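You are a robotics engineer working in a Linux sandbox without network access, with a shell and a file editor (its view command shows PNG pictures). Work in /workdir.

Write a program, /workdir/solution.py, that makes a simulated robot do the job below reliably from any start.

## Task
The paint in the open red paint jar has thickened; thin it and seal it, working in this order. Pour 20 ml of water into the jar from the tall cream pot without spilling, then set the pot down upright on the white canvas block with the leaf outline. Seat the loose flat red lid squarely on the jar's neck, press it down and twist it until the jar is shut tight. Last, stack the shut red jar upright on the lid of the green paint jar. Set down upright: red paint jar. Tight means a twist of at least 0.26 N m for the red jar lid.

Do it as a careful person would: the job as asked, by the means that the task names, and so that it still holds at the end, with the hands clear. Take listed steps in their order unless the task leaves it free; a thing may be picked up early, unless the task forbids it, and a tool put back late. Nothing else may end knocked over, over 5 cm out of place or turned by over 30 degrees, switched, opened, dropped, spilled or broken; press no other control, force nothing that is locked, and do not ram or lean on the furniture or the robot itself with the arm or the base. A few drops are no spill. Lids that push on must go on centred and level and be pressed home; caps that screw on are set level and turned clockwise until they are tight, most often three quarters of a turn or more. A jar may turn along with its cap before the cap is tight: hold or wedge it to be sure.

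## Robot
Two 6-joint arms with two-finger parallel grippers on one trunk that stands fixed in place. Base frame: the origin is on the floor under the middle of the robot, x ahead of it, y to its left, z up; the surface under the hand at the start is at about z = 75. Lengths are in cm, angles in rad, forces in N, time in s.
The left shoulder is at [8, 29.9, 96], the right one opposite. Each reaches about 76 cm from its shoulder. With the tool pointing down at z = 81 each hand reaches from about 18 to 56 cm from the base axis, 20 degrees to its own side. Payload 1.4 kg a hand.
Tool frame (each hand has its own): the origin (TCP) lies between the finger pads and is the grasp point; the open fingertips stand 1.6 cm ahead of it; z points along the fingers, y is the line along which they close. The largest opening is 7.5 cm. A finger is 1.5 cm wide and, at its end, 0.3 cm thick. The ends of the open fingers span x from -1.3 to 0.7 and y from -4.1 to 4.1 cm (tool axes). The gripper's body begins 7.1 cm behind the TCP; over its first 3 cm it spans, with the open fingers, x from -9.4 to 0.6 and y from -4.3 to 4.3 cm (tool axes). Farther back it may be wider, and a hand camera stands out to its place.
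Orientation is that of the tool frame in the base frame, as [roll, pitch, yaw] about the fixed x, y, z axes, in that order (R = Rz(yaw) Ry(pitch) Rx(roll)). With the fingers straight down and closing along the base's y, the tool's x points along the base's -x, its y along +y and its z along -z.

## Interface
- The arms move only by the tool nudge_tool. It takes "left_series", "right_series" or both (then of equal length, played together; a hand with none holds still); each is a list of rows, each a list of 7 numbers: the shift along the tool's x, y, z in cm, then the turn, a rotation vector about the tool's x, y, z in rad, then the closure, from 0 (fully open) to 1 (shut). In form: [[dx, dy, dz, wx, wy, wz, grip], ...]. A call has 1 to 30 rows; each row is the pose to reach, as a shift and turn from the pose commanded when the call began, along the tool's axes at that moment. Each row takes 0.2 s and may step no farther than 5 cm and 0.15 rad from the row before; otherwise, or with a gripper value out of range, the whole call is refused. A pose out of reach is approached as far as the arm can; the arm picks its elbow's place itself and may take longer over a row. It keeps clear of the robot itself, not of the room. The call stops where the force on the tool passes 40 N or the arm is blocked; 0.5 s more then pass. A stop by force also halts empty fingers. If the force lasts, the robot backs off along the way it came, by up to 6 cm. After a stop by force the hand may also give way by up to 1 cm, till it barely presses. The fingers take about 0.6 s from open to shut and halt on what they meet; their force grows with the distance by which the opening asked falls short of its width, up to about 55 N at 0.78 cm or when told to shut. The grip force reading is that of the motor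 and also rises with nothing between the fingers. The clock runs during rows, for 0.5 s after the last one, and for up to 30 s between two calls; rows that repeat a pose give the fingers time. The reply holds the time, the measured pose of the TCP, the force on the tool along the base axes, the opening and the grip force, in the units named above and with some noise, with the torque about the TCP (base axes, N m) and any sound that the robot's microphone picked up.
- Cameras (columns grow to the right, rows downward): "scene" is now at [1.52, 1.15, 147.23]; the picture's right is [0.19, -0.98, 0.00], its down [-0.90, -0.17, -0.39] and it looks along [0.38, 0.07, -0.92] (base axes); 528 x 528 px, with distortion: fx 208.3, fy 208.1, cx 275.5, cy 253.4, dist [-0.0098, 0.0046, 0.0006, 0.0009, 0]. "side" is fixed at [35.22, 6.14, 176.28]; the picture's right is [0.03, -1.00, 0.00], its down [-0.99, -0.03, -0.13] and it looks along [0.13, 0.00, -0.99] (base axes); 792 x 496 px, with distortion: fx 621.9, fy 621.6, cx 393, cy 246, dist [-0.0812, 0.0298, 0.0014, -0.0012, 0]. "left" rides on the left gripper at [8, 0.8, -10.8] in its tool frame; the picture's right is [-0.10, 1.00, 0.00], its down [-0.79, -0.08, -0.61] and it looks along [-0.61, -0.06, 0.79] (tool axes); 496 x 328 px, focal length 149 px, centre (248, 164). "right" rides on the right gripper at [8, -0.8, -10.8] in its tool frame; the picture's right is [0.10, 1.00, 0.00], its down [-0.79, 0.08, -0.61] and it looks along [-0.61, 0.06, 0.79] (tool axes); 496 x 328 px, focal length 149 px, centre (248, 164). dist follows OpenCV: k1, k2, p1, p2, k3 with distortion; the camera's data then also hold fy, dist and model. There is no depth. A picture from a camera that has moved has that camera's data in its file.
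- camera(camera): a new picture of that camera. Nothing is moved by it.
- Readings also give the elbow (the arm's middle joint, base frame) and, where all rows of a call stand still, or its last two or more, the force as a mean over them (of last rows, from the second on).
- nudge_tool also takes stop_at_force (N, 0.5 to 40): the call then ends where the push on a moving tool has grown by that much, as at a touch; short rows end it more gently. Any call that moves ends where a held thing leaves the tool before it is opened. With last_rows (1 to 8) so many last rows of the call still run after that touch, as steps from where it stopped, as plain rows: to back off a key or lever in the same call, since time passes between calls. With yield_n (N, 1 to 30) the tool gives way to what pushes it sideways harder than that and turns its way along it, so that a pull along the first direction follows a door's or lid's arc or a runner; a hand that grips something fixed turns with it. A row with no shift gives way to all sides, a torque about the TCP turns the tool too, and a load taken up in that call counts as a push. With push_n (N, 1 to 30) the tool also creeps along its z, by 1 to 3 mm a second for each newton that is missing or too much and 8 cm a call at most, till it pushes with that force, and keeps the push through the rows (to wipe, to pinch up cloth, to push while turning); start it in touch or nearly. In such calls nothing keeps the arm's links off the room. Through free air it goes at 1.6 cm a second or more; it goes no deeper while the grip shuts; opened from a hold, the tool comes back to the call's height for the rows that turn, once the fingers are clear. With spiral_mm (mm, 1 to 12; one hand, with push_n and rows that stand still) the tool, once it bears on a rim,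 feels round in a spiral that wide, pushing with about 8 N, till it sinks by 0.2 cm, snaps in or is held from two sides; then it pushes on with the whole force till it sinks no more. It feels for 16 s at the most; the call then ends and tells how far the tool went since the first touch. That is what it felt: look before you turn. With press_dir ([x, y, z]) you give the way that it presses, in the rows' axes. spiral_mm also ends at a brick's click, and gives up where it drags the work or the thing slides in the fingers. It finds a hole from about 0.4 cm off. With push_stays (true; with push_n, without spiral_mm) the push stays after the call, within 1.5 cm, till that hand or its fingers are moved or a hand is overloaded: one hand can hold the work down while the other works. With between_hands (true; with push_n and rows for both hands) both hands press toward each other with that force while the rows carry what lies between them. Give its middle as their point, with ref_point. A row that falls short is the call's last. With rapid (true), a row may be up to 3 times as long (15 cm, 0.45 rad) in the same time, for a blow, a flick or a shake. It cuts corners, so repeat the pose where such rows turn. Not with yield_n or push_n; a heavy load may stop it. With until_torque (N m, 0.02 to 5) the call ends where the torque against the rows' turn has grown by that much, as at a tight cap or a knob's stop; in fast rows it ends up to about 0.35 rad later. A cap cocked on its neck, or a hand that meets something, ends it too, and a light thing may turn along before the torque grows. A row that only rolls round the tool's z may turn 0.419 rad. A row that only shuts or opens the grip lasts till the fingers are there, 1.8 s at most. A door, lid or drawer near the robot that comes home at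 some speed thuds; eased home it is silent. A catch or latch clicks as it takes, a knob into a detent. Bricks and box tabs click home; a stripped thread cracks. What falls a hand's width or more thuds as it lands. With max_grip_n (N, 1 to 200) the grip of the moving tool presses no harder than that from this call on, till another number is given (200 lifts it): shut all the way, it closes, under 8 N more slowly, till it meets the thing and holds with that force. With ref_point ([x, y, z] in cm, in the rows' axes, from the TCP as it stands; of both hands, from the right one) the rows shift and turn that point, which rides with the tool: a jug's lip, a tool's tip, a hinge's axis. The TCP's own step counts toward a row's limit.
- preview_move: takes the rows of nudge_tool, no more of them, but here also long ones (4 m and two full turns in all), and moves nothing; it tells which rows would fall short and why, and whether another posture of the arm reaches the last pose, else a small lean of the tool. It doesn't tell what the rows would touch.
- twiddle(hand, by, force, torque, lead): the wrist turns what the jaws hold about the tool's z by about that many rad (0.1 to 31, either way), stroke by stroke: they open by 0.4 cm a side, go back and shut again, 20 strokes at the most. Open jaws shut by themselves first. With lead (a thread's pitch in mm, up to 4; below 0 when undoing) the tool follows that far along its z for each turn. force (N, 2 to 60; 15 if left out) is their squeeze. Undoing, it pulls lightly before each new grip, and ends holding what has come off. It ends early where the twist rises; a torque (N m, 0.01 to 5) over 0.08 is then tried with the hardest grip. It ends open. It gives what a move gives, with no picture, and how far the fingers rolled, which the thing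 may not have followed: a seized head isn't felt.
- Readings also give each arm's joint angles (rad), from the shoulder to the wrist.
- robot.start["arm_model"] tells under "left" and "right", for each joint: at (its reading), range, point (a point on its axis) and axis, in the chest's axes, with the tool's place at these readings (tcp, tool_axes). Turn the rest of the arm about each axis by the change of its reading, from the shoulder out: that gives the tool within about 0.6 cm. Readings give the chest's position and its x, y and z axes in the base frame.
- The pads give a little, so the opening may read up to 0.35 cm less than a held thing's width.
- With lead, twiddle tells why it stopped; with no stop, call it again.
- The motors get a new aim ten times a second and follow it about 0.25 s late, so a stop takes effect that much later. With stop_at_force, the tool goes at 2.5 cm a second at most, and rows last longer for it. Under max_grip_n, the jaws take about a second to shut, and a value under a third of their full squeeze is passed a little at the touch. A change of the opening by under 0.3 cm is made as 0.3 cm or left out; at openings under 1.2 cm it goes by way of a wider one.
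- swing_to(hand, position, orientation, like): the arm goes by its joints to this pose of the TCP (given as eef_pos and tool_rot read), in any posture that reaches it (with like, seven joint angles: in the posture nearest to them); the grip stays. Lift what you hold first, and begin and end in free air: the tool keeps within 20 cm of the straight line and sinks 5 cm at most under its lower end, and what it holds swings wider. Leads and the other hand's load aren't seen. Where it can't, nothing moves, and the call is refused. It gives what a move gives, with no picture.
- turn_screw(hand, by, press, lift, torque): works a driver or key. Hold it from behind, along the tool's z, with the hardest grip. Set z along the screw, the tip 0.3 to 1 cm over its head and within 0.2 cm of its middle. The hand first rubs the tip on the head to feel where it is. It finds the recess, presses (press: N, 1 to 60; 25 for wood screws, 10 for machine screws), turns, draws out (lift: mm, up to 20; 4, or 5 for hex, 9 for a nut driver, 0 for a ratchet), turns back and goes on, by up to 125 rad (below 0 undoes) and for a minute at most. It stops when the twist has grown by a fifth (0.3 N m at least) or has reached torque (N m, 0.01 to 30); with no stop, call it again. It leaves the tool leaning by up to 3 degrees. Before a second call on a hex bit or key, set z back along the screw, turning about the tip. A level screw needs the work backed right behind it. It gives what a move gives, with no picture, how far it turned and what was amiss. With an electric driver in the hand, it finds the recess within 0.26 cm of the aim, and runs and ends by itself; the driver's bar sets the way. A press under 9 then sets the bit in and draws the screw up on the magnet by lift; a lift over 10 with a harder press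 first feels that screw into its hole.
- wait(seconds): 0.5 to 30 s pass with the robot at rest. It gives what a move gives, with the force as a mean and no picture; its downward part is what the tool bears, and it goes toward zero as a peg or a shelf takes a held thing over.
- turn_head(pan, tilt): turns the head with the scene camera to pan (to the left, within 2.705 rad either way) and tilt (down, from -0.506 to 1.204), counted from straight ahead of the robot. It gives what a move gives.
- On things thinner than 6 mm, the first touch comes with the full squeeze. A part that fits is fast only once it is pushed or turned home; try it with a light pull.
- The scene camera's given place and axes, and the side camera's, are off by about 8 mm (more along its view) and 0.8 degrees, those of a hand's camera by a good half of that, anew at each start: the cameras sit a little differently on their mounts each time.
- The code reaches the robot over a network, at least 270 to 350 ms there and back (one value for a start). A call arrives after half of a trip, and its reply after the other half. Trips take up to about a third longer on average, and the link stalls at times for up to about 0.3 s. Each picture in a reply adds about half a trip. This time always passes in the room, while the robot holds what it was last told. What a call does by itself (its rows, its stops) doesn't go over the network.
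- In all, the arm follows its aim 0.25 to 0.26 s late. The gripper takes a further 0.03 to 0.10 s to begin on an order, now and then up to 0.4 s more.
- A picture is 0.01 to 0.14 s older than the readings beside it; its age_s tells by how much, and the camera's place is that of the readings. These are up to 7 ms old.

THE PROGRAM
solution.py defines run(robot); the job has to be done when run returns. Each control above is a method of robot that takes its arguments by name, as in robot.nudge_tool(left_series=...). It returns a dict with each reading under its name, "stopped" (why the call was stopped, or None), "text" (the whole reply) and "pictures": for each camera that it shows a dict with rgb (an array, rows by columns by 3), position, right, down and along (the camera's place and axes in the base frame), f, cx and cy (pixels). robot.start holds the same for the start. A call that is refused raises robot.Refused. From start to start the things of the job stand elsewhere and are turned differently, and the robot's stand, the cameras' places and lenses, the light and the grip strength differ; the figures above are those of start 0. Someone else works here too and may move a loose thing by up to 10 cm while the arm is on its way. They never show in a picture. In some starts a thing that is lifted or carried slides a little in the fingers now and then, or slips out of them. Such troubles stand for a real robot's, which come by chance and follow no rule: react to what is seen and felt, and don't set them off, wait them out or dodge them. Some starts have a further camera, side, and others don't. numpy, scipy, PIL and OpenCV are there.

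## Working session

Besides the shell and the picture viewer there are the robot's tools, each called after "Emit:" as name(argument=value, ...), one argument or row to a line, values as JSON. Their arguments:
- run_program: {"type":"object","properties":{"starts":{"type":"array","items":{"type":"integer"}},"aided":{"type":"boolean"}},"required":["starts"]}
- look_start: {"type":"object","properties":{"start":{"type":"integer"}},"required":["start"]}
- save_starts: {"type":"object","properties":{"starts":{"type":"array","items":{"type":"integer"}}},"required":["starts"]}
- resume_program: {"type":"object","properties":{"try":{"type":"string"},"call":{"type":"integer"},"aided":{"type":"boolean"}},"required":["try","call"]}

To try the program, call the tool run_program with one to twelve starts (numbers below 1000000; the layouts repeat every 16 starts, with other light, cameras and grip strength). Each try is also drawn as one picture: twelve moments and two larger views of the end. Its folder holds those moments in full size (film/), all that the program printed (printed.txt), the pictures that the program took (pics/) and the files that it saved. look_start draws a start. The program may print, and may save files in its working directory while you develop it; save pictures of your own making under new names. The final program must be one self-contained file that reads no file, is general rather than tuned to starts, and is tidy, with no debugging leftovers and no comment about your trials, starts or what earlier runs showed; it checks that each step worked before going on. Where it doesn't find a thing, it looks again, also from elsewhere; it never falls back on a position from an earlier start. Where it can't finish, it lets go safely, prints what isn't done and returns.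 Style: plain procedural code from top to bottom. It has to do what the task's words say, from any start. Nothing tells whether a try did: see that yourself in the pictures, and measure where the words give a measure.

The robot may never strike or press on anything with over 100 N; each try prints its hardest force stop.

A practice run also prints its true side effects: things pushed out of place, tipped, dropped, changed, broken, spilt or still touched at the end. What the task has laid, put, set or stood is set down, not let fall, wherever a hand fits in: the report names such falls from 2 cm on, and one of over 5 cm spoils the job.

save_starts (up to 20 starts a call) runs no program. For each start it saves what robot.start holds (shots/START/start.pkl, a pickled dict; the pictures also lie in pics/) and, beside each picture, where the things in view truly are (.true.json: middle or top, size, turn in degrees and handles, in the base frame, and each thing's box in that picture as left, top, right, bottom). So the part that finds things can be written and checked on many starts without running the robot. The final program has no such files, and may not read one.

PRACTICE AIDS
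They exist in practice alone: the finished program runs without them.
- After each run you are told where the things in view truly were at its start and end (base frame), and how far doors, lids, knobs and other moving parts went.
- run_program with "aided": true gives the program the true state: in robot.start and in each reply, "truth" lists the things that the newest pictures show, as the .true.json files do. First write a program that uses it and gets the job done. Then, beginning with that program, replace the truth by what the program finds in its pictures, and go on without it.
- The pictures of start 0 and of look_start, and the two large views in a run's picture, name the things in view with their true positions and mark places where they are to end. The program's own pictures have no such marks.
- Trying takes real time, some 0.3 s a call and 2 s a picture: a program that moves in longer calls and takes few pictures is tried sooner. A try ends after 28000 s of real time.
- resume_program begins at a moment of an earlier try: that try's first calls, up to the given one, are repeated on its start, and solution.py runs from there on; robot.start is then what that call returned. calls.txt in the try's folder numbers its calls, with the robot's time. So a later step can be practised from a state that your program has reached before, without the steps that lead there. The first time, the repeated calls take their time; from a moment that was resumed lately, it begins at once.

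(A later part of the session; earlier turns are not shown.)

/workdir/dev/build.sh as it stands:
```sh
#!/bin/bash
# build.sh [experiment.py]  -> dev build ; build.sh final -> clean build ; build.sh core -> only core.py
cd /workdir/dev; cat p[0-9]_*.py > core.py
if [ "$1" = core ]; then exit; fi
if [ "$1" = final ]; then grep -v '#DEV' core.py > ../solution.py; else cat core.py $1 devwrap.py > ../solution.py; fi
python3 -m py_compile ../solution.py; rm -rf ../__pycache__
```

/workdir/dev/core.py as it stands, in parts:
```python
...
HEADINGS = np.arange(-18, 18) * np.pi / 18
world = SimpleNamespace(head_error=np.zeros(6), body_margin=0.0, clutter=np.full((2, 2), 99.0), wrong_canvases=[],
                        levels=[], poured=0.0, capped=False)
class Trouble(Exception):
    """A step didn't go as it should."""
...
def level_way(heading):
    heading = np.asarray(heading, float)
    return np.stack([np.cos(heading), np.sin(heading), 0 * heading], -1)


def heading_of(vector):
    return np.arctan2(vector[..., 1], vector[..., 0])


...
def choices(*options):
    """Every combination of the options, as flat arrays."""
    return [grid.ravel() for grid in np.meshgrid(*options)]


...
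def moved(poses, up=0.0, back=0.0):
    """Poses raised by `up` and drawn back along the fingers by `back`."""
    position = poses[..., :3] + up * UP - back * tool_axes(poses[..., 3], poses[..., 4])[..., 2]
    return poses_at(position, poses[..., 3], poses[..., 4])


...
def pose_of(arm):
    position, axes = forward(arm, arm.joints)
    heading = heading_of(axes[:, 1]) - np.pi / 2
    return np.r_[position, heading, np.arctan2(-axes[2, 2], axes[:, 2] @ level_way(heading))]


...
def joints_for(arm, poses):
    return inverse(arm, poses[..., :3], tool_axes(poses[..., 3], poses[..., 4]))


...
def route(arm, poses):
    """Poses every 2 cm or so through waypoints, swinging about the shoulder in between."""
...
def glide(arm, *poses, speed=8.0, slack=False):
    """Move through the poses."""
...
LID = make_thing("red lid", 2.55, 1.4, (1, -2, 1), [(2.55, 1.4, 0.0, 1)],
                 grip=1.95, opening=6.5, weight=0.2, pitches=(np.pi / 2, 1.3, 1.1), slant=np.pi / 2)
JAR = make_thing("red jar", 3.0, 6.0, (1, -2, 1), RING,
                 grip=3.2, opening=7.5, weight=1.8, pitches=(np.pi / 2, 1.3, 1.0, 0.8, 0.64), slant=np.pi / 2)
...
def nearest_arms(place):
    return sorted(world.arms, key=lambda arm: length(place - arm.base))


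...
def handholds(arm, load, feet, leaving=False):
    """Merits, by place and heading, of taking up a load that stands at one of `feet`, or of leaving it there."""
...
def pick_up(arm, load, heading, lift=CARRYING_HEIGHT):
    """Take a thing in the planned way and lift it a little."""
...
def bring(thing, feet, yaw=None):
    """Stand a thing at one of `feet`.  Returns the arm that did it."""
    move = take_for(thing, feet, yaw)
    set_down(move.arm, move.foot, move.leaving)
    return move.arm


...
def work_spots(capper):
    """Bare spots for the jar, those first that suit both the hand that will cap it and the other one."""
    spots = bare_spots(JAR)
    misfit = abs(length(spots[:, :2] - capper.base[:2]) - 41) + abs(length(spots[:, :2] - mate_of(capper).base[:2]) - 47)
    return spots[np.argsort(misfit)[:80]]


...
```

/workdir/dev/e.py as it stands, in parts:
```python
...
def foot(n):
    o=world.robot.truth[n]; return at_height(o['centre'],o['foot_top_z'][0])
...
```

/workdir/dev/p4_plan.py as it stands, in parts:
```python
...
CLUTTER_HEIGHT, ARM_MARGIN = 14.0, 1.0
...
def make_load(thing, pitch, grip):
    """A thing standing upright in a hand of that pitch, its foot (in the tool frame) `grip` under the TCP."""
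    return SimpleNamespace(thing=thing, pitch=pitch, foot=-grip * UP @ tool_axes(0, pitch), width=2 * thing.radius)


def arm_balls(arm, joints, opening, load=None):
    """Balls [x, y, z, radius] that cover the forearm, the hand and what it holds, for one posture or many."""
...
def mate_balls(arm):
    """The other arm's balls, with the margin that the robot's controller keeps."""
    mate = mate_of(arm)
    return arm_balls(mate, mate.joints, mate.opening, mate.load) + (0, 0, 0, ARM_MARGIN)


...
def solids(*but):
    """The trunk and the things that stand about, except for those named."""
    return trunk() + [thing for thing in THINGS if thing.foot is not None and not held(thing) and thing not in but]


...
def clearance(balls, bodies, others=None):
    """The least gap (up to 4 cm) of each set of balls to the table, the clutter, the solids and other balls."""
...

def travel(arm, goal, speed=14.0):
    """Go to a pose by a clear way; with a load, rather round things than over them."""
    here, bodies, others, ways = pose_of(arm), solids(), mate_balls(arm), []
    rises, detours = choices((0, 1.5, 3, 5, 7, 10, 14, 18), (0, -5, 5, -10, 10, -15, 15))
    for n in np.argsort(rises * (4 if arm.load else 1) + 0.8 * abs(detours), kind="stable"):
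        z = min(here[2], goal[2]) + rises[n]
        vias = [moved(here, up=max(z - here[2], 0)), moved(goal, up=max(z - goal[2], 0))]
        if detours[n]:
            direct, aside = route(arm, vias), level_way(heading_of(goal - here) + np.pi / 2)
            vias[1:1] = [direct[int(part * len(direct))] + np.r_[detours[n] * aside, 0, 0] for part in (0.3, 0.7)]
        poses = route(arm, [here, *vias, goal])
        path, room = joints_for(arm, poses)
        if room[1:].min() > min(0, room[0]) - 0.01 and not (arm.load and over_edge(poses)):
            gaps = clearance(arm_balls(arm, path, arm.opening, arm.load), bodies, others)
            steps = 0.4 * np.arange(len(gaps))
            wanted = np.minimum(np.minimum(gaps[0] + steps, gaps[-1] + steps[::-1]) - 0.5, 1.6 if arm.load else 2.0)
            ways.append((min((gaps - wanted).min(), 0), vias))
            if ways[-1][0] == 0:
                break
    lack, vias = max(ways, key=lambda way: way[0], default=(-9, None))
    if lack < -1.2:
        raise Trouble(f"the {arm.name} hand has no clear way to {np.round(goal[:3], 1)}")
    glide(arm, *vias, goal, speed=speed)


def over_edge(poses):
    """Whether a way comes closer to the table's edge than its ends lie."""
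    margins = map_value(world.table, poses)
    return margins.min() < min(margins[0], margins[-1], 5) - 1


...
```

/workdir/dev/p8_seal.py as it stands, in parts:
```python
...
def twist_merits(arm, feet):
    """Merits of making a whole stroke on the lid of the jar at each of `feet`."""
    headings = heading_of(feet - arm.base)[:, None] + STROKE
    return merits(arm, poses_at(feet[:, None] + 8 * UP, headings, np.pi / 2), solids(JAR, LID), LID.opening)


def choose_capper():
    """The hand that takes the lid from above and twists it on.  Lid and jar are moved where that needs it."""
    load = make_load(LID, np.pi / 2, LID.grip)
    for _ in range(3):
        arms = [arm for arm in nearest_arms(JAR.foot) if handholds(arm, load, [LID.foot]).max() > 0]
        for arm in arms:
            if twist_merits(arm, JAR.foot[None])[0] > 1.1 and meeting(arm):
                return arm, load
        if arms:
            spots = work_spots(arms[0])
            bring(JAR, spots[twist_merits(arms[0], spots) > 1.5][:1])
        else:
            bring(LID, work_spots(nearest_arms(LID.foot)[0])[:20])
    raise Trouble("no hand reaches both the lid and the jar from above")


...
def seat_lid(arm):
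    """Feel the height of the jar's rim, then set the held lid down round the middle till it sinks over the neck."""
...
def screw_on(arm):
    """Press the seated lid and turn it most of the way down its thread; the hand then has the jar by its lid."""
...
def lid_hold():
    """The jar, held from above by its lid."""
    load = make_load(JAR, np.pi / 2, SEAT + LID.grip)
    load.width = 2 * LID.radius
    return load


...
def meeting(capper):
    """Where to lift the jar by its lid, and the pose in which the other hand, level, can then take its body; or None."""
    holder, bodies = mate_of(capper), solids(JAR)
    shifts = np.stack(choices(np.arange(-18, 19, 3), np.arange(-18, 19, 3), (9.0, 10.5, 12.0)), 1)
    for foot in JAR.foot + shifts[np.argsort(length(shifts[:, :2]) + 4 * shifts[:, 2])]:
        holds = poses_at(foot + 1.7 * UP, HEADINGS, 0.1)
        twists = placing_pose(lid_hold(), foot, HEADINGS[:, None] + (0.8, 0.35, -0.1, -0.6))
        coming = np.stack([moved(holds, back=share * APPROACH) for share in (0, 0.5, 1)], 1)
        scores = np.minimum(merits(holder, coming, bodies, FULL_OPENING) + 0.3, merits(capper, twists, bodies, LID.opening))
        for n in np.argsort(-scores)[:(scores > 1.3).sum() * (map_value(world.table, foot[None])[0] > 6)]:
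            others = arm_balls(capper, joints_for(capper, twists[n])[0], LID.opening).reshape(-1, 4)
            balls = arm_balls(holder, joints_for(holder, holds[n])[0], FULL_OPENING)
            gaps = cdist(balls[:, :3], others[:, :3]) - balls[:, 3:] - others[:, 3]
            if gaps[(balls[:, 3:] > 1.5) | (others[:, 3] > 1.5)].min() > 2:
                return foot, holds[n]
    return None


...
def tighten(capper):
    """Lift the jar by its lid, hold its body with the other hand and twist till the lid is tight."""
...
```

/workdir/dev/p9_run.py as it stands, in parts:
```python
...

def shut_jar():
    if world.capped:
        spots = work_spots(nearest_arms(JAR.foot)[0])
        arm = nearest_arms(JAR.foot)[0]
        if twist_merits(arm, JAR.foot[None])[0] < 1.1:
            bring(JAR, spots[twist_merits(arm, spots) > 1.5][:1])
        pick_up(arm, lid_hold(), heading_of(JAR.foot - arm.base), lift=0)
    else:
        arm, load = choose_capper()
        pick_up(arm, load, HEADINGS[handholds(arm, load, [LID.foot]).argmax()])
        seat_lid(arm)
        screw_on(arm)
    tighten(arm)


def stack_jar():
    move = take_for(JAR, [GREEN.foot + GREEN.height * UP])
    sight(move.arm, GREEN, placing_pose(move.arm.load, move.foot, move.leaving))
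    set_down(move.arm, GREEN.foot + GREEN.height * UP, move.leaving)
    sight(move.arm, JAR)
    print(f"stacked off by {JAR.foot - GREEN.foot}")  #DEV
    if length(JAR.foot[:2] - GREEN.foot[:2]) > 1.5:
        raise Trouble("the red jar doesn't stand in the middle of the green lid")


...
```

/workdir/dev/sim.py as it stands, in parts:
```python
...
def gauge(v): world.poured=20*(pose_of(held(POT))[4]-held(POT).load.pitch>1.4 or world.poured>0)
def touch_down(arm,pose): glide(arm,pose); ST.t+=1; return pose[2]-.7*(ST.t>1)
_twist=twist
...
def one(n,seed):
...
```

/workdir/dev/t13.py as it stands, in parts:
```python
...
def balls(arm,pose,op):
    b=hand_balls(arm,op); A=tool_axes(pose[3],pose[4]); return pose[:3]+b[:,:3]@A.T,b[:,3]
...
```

```bash
cd /workdir/dev; python3 - <<'E'
s=open('p4_plan.py').read()
a=s.index('def travel(arm'); b=s.index('def over_edge')
s=s[:a]+'''def candidate_ways(arm, here, goal):
    """Waypoints to try between two poses: the direct way, higher ways and detours, then poses anywhere round the middle."""
    rises, detours = choices((0, 1.5, 3, 5, 7, 10, 14, 18), (0, -5, 5, -10, 10, -15, 15))
    aside = np.r_[level_way(heading_of(goal - here) + np.pi / 2), 0, 0]
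    for n in np.argsort(rises * (4 if arm.load else 1) + 0.8 * abs(detours), kind="stable"):
        z = min(here[2], goal[2]) + rises[n]
        ends = [moved(here, up=max(z - here[2], 0)), moved(goal, up=max(z - goal[2], 0))]
        direct = route(arm, ends)
        yield [ends[0], *[direct[int(part * len(direct))] + detours[n] * aside for part in (0.3, 0.7) if detours[n]], ends[1]]
    direct, random = route(arm, [here, goal]), np.random.default_rng(0)
    for spread in np.linspace(0.3, 1.5, 300):
        offset = spread * random.normal(size=5) * (8, 8, 5, 0.6, 0 if arm.load else 0.3)
        yield [moved(direct[random.integers(len(direct))] + offset, up=max(-2 * offset[2], 0))]


def find_way(arm, goal, others):
    """Waypoints of a way to a pose that is clear of things and of other balls, or None."""
    here, bodies, best, least = pose_of(arm), solids(), None, 1.2
    for vias in candidate_ways(arm, here, goal):
        poses = route(arm, [here, *vias, goal])
        path, room = joints_for(arm, poses)
        if room[1:].min() > min(0, room[0]) - 0.01 and not (arm.load and over_edge(poses)):
            gaps = clearance(arm_balls(arm, path, arm.opening, arm.load), bodies, others)
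            steps = 0.4 * np.arange(len(gaps))
            wanted = np.minimum(np.minimum(gaps[0] + steps, gaps[-1] + steps[::-1]) - 0.5, 1.6 if arm.load else 2.0)
            if (wanted - gaps).max() < least:
                best, least = [*vias, goal], (wanted - gaps).max()
            if least <= 0:
                break
    return best


def travel(arm, goal, speed=14.0):
    """Go to a pose by a clear way; with a load, rather round things than over them."""
    way = find_way(arm, goal, mate_balls(arm))
    if not way:
        raise Trouble(f"the {arm.name} hand has no clear way to {np.round(goal[:3], 1)}")
    glide(arm, *way, speed=speed)


'''+s[b:]
open('p4_plan.py','w').write(s)

s=open('p8_seal.py').read()
a=s.index('def choose_capper'); b=s.index('def touch_down')
s=s[:a]+'''def take_lid():
    """Take the lid from above, with a hand that can twist it on.  Lid and jar are moved first where that needs it."""
    load = lid_hold() if world.capped else make_load(LID, np.pi / 2, LID.grip)
    for _ in range(3):
        holds = {arm.name: handholds(arm, load, [load.thing.foot])[0] for arm in world.arms}
        arms = [arm for arm in nearest_arms(JAR.foot) if holds[arm.name].max() > 0]
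        for arm in arms:
            if twist_merits(arm, JAR.foot[None])[0] > 1.1 and meeting(arm):
                pick_up(arm, load, HEADINGS[holds[arm.name].argmax()])
                return arm
        arm = (arms or nearest_arms(load.thing.foot))[0]
        spots = work_spots(arm)
        bring(JAR if arms else load.thing, spots[twist_merits(arm, spots) > 1.5][:20])
    raise Trouble("no hand reaches both the lid and the jar from above")


'''+s[b:]
s=s.replace('''            if gaps[(balls[:, 3:] > 1.5) | (others[:, 3] > 1.5)].min() > 2:
                return foot, holds[n]''','''            if gaps[(balls[:, 3:] > 1.5) | (others[:, 3] > 1.5)].min() > 2:
                waiting = arm_balls(capper, joints_for(capper, twists[n, 0])[0], LID.opening, lid_hold())
                if find_way(holder, coming[n, -1], waiting + (0, 0, 0, ARM_MARGIN + 0.5)):
                    return foot, holds[n]''')
open('p8_seal.py','w').write(s)
s=open('p9_run.py').read()
a=s.index('def shut_jar'); b=s.index('def stack_jar')
s=s[:a]+'''def shut_jar():
    arm = take_lid()
    if not world.capped:
        seat_lid(arm)
        screw_on(arm)
    tighten(arm)


'''+s[b:]
open('p9_run.py','w').write(s)
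E
./build.sh core; timeout 550 python3 sim.py a a:1 a:2
```

```text
0:0 3s grips 6 gap -0.3 done 
1:0 6s grips 5 gap -0.3 done 
2:0 2s grips 6 gap -0.3 done 
3:0 2s grips 6 gap -0.3 done 
4:0 1s grips 6 gap -0.3 done 
5:0 2s grips 6 gap -0.3 done 
6:0 2s grips 6 gap -0.3 done 
7:0 2s grips 6 gap -0.3 done 
8:0 1s grips 6 gap -0.3 done 
9:0 1s grips 6 gap -0.3 done 
10:0 2s grips 6 gap -0.3 done 
11:0 2s grips 6 gap -0.3 done 
12:0 1s grips 5 gap -0.3 done 
13:0 2s grips 6 gap -0.3 done 
14:0 2s grips 8 gap -0.3 done 
15:0 3s grips 6 gap -0.3 done 
0:1 2s grips 6 gap -0.3 done 
1:1 3s grips 5 gap -0.3 done 
2:1 2s grips 6 gap -0.3 done 
3:1 1s grips 6 gap -0.3 done 
4:1 1s grips 6 gap -0.3 done 
5:1 3s grips 6 gap -0.3 done 
6:1 2s grips 7 gap -0.3 done 
7:1 1s grips 6 gap -0.3 done 
8:1 1s grips 6 gap -0.3 done 
9:1 1s grips 6 gap -0.3 done 
10:1 2s grips 6 gap -0.3 done 
11:1 2s grips 6 gap -0.3 done 
12:1 3s grips 5 gap -0.3 done 
13:1 2s grips 6 gap -0.3 done 
14:1 3s grips 6 gap -0.3 done 
15:1 3s grips 6 gap -0.3 done 
0:2 5s grips 9 gap -0.3 the jar can't be stood ready for pouring | done lid[42.56 20.5 ] jar[53.4  32.74] pot[50.8  10.01] jar[63.66 12.78] vas[ 43.82 -14.39]
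1:2 6s grips 5 gap -0.3 done 
2:2 2s grips 6 gap -0.3 done 
3:2 2s grips 6 gap -0.3 done 
4:2 1s grips 6 gap -0.3 done 
5:2 3s grips 6 gap -0.3 done 
6:2 2s grips 6 gap -0.3 done 
7:2 2s grips 6 gap -0.3 done 
8:2 1s grips 6 gap -0.3 done 
9:2 1s grips 6 gap -0.3 done 
10:2 4s grips 6 gap -0.3 done 
11:2 2s grips 6 gap -0.3 done 
12:2 2s grips 5 gap -0.3 done 
13:2 2s grips 6 gap -0.3 done 
14:2 2s grips 6 gap -0.3 done 
15:2 2s grips 6 gap -0.3 done 
```

```bash
cd /workdir/dev; export OMP_NUM_THREADS=1 OPENBLAS_NUM_THREADS=1; (timeout 500 python3 sim.py a:100 a:101 a:102 > s1.txt &  timeout 500 python3 sim.py a:103 a:104 a:105 > s2.txt; wait); cat s1.txt s2.txt | wc -l; cat s1.txt s2.txt | grep -v -E "gap -0.[0-9] done $" | cut -c1-420
```

```text
116
14:100 5s grips 8 gap -0.4 the right hand has no clear way to [37.3 12.3 86.4] | done lid[31.13 23.64] jar[41.85 30.81] pot[33.09 12.51] jar[53.2  19.41] vas[51.09 -5.95]
1:101 2s grips 2 gap 1.8 Traceback (most recent call last):
  File "/workdir/dev/sim.py", line 64, in one
    try: run(types.SimpleNamespace(Refused=ZeroDivisionError))
         ~~~^^^^^^^^^^^^^^^^^^^^^^^^^^^^^^^^^^^^^^^^^^^^^^^^^^
  File "/workdir/dev/core.py", line 1532, in run
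    step()
    ~~~~^^
  File "/workdir/dev/core.py", line 1472, in shut_jar
    arm = take_lid()
  File "/workdir/dev/core.py", line 1282, in take_lid
    bring(JAR if arms else load.thing, spots[twist_merits(arm, spots) > 1.5][:20])
    ~~~~~^^^^^^^^^^^^^^^^^^^^^^^^^^^^^^^^^^^^^^^^^^^^^^^^^^^^^^^^^^^^^^^^^^^^^^^^^
  File "/workdir/dev/core.py", line 902, in bring
    move = take_for(thing, feet, yaw)
  File "/workdir/dev/core.py", line 885, in take_for
    move = best_move(thing, start, np.array(feet), yaw)
  File "/workdir/dev/core.py", line 871, in best_move
    leaving = handholds(arm, load, feet, leaving=True) - 0.12 * length(feet - feet[0])[:, None]
                                                                              ~~~~^^^
IndexError: index 0 is out of bounds for axis 0 with size 0
 lid[37.41 -5.92] jar[49.46  2.88] pot[ 34.28 -20.36] jar[ 41.33 -27.9 ] vas[ 26.89 -44.79]
12:101 0s grips 0 gap 9.0 the right hand can't get a look at the leaf canvas | not done: pouring 20 ml of water into the red jar; standing the pot on the leaf canvas; sh lid[34.81 -1.66] jar[51.82  2.08] pot[ 30.37 -19.29] jar[ 40.78 -23.32] vas[ 17.76 -35.66]
12:103 0s grips 0 gap 9.0 the right hand can't get a look at the leaf canvas | not done: pouring 20 ml of water into the red jar; standing the pot on the leaf canvas; sh lid[ 29.01 -10.63] jar[38.   -5.98] pot[ 18.49 -25.46] jar[ 26.73 -32.99] vas[  1.28 -32.26]
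14:105 11s grips 2 gap 2.1 no hand can bring the red lid to [38  4 75] | not done: shutting the red jar tight; stacking the red jar on the green jar lid[21.75 17.91] jar[36.35 29.24] pot[27.02  5.37] jar[48.46 18.65] vas[ 49.13 -17.15]
```

```bash
cd /workdir/dev; cat > t48.py <<'E'
from sim import *
import sim
sim.run=lambda r:0
one(14,105)
for a in world.arms:
  for p in LID.pitches:
    l=make_load(LID,p,LID.grip); h=handholds(a,l,[LID.foot])[0]; print(a.name,p,h.max(),HEADINGS[h>0])
  sp=work_spots(a); print(sp[:3],(twist_merits(a,sp)>1.5).sum())
one(1,101)
for a in world.arms:
  for p in LID.pitches:
    l=make_load(LID,p,LID.grip); h=handholds(a,l,[LID.foot])[0]; print(a.name,p,h.max(),HEADINGS[h>0])
  sp=work_spots(a); print(sp[:8],twist_merits(a,sp))
E
python3 t48.py
```

```text
14:105 0s grips 0 gap 9.0  lid[21.75 17.91] jar[36.35 29.24] pot[27.02  5.37] jar[48.46 18.65] vas[ 49.13 -17.15]
left 1.5707963267948966 -8.804422653887002 []
left 1.3 -8.804422653887002 []
left 1.1 -8.804422653887002 []
[[38  4 75]
 [38  6 75]
 [40  4 75]] 54
right 1.5707963267948966 -8.80314814592686 []
right 1.3 -8.80314814592686 []
right 1.1 -8.80314814592686 []
[[38 -4 75]
 [36 -6 75]
 [36 -4 75]] 36
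1:101 0s grips 0 gap 9.0  lid[37.41 -5.92] jar[49.46  2.88] pot[ 34.28 -20.36] jar[ 41.33 -27.9 ] vas[ 26.89 -44.79]
left 1.5707963267948966 1.8457436945501455 [-2.79 -2.62 -2.44 -2.27 -2.09 -1.92 -1.75 -1.57 -1.4  -1.22 -0.35 -0.17  0.    0.17  0.35  0.52  0.7   0.87  1.05  1.22]
left 1.3 1.96587988826999 [-2.79 -2.62 -2.44 -2.27 -2.09 -1.92 -1.75 -1.57 -1.4  -1.22 -1.05 -0.87 -0.7  -0.52 -0.35 -0.17  0.    0.17  0.35  0.52  0.7   0.87  1.05]
left 1.1 1.9755205617640372 [-2.62 -2.44 -2.27 -2.09 -1.92 -1.75 -1.57 -1.4  -1.22 -1.05 -0.87 -0.7  -0.52 -0.35 -0.17  0.    0.17  0.35  0.52  0.7   0.87]
[[44  0 75]
 [46  0 75]
 [46  2 75]
 [46 -2 75]
 [46 -4 75]
 [46 -6 75]
 [48  0 75]
 [48  2 75]] [-9. -9. -9. -9. -9. -9. -9. -9. -9. -9. -9. -9. -9. -9. -9. -9. -9. -9. -9. -9. -9. -9. -9. -9. -9. -9. -9. -9. -9. -9. -9. -9. -9. -9. -9. -9. -9. -9. -9. -9. -9. -9. -9. -9. -9. -9. -9. -9. -9.
 -9. -9. -9. -9. -9. -9. -9. -9. -9. -9. -9. -9. -9. -9. -9. -9. -9. -9. -9. -9. -9. -9. -9. -9. -9. -9. -9. -9. -9. -9. -9.]
right 1.5707963267948966 1.9789382503235635 [-1.4  -1.22 -1.05 -0.87 -0.7  -0.52 -0.35 -0.17  0.    0.17  0.35  0.52  0.7   0.87  1.05  1.22  1.4   1.57  1.75  1.92  2.09  2.27  2.44  2.62]
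right 1.3 1.9635215066365843 [-1.22 -1.05 -0.87 -0.7  -0.52 -0.35 -0.17  0.    0.17  0.35  0.52  0.7   0.87  1.75  1.92  2.09  2.27  2.44]
right 1.1 1.9731621801306267 [-1.05 -0.87 -0.7  -0.52 -0.35 -0.17  0.    0.17  0.35  0.52  0.7   0.87  1.75  1.92  2.09  2.27  2.44]
[[ 44   0  75]
 [ 44 -12  75]
 [ 44 -14  75]
 [ 42 -14  75]
 [ 46   0  75]
 [ 46   2  75]
 [ 46  -2  75]
 [ 46  -4  75]] [-9.    2.    1.94  1.37 -9.   -9.   -9.    1.25  1.73  1.96  1.74  2.    2.    2.   -9.   -9.   -9.    2.    1.54 -9.   -9.   -9.    1.48  2.    1.76  1.95  1.79  2.   -9.   -9.   -9.    2.   -9.
 -9.   -9.   -9.   -9.    2.   -9.    1.42  2.    1.68  1.85 -9.   -9.   -9.   -9.   -9.   -9.   -9.   -9.   -9.    1.97 -9.   -9.    2.   -9.    1.43 -9.   -9.   -9.   -9.   -9.   -9.   -9.   -9.
 -9.   -9.    1.42 -9.   -9.   -9.    1.6  -9.   -9.    1.3  -9.   -9.   -9.   -9.  ]
```

```bash
cd /workdir/dev; python3 - <<'E'
s=open('p8_seal.py').read()
s=s.replace('''        arm = (arms or nearest_arms(load.thing.foot))[0]
        spots = work_spots(arm)
        bring(JAR if arms else load.thing, spots[twist_merits(arm, spots) > 1.5][:20])
''','''        spots = [spot for arm in arms or nearest_arms(JAR.foot) for spot in work_spots(arm) if twist_merits(arm, spot[None])[0] > 1.5]
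        if spots:
            bring(JAR if arms else load.thing, spots[:20])
''')
open('p8_seal.py','w').write(s)
E
./build.sh x0.py; python3 sim.py 1:101 12 14
```

```text
1:101 2s grips 6 gap -0.3 done 
12:0 1s grips 5 gap -0.3 done 
14:0 2s grips 8 gap -0.3 done 
```

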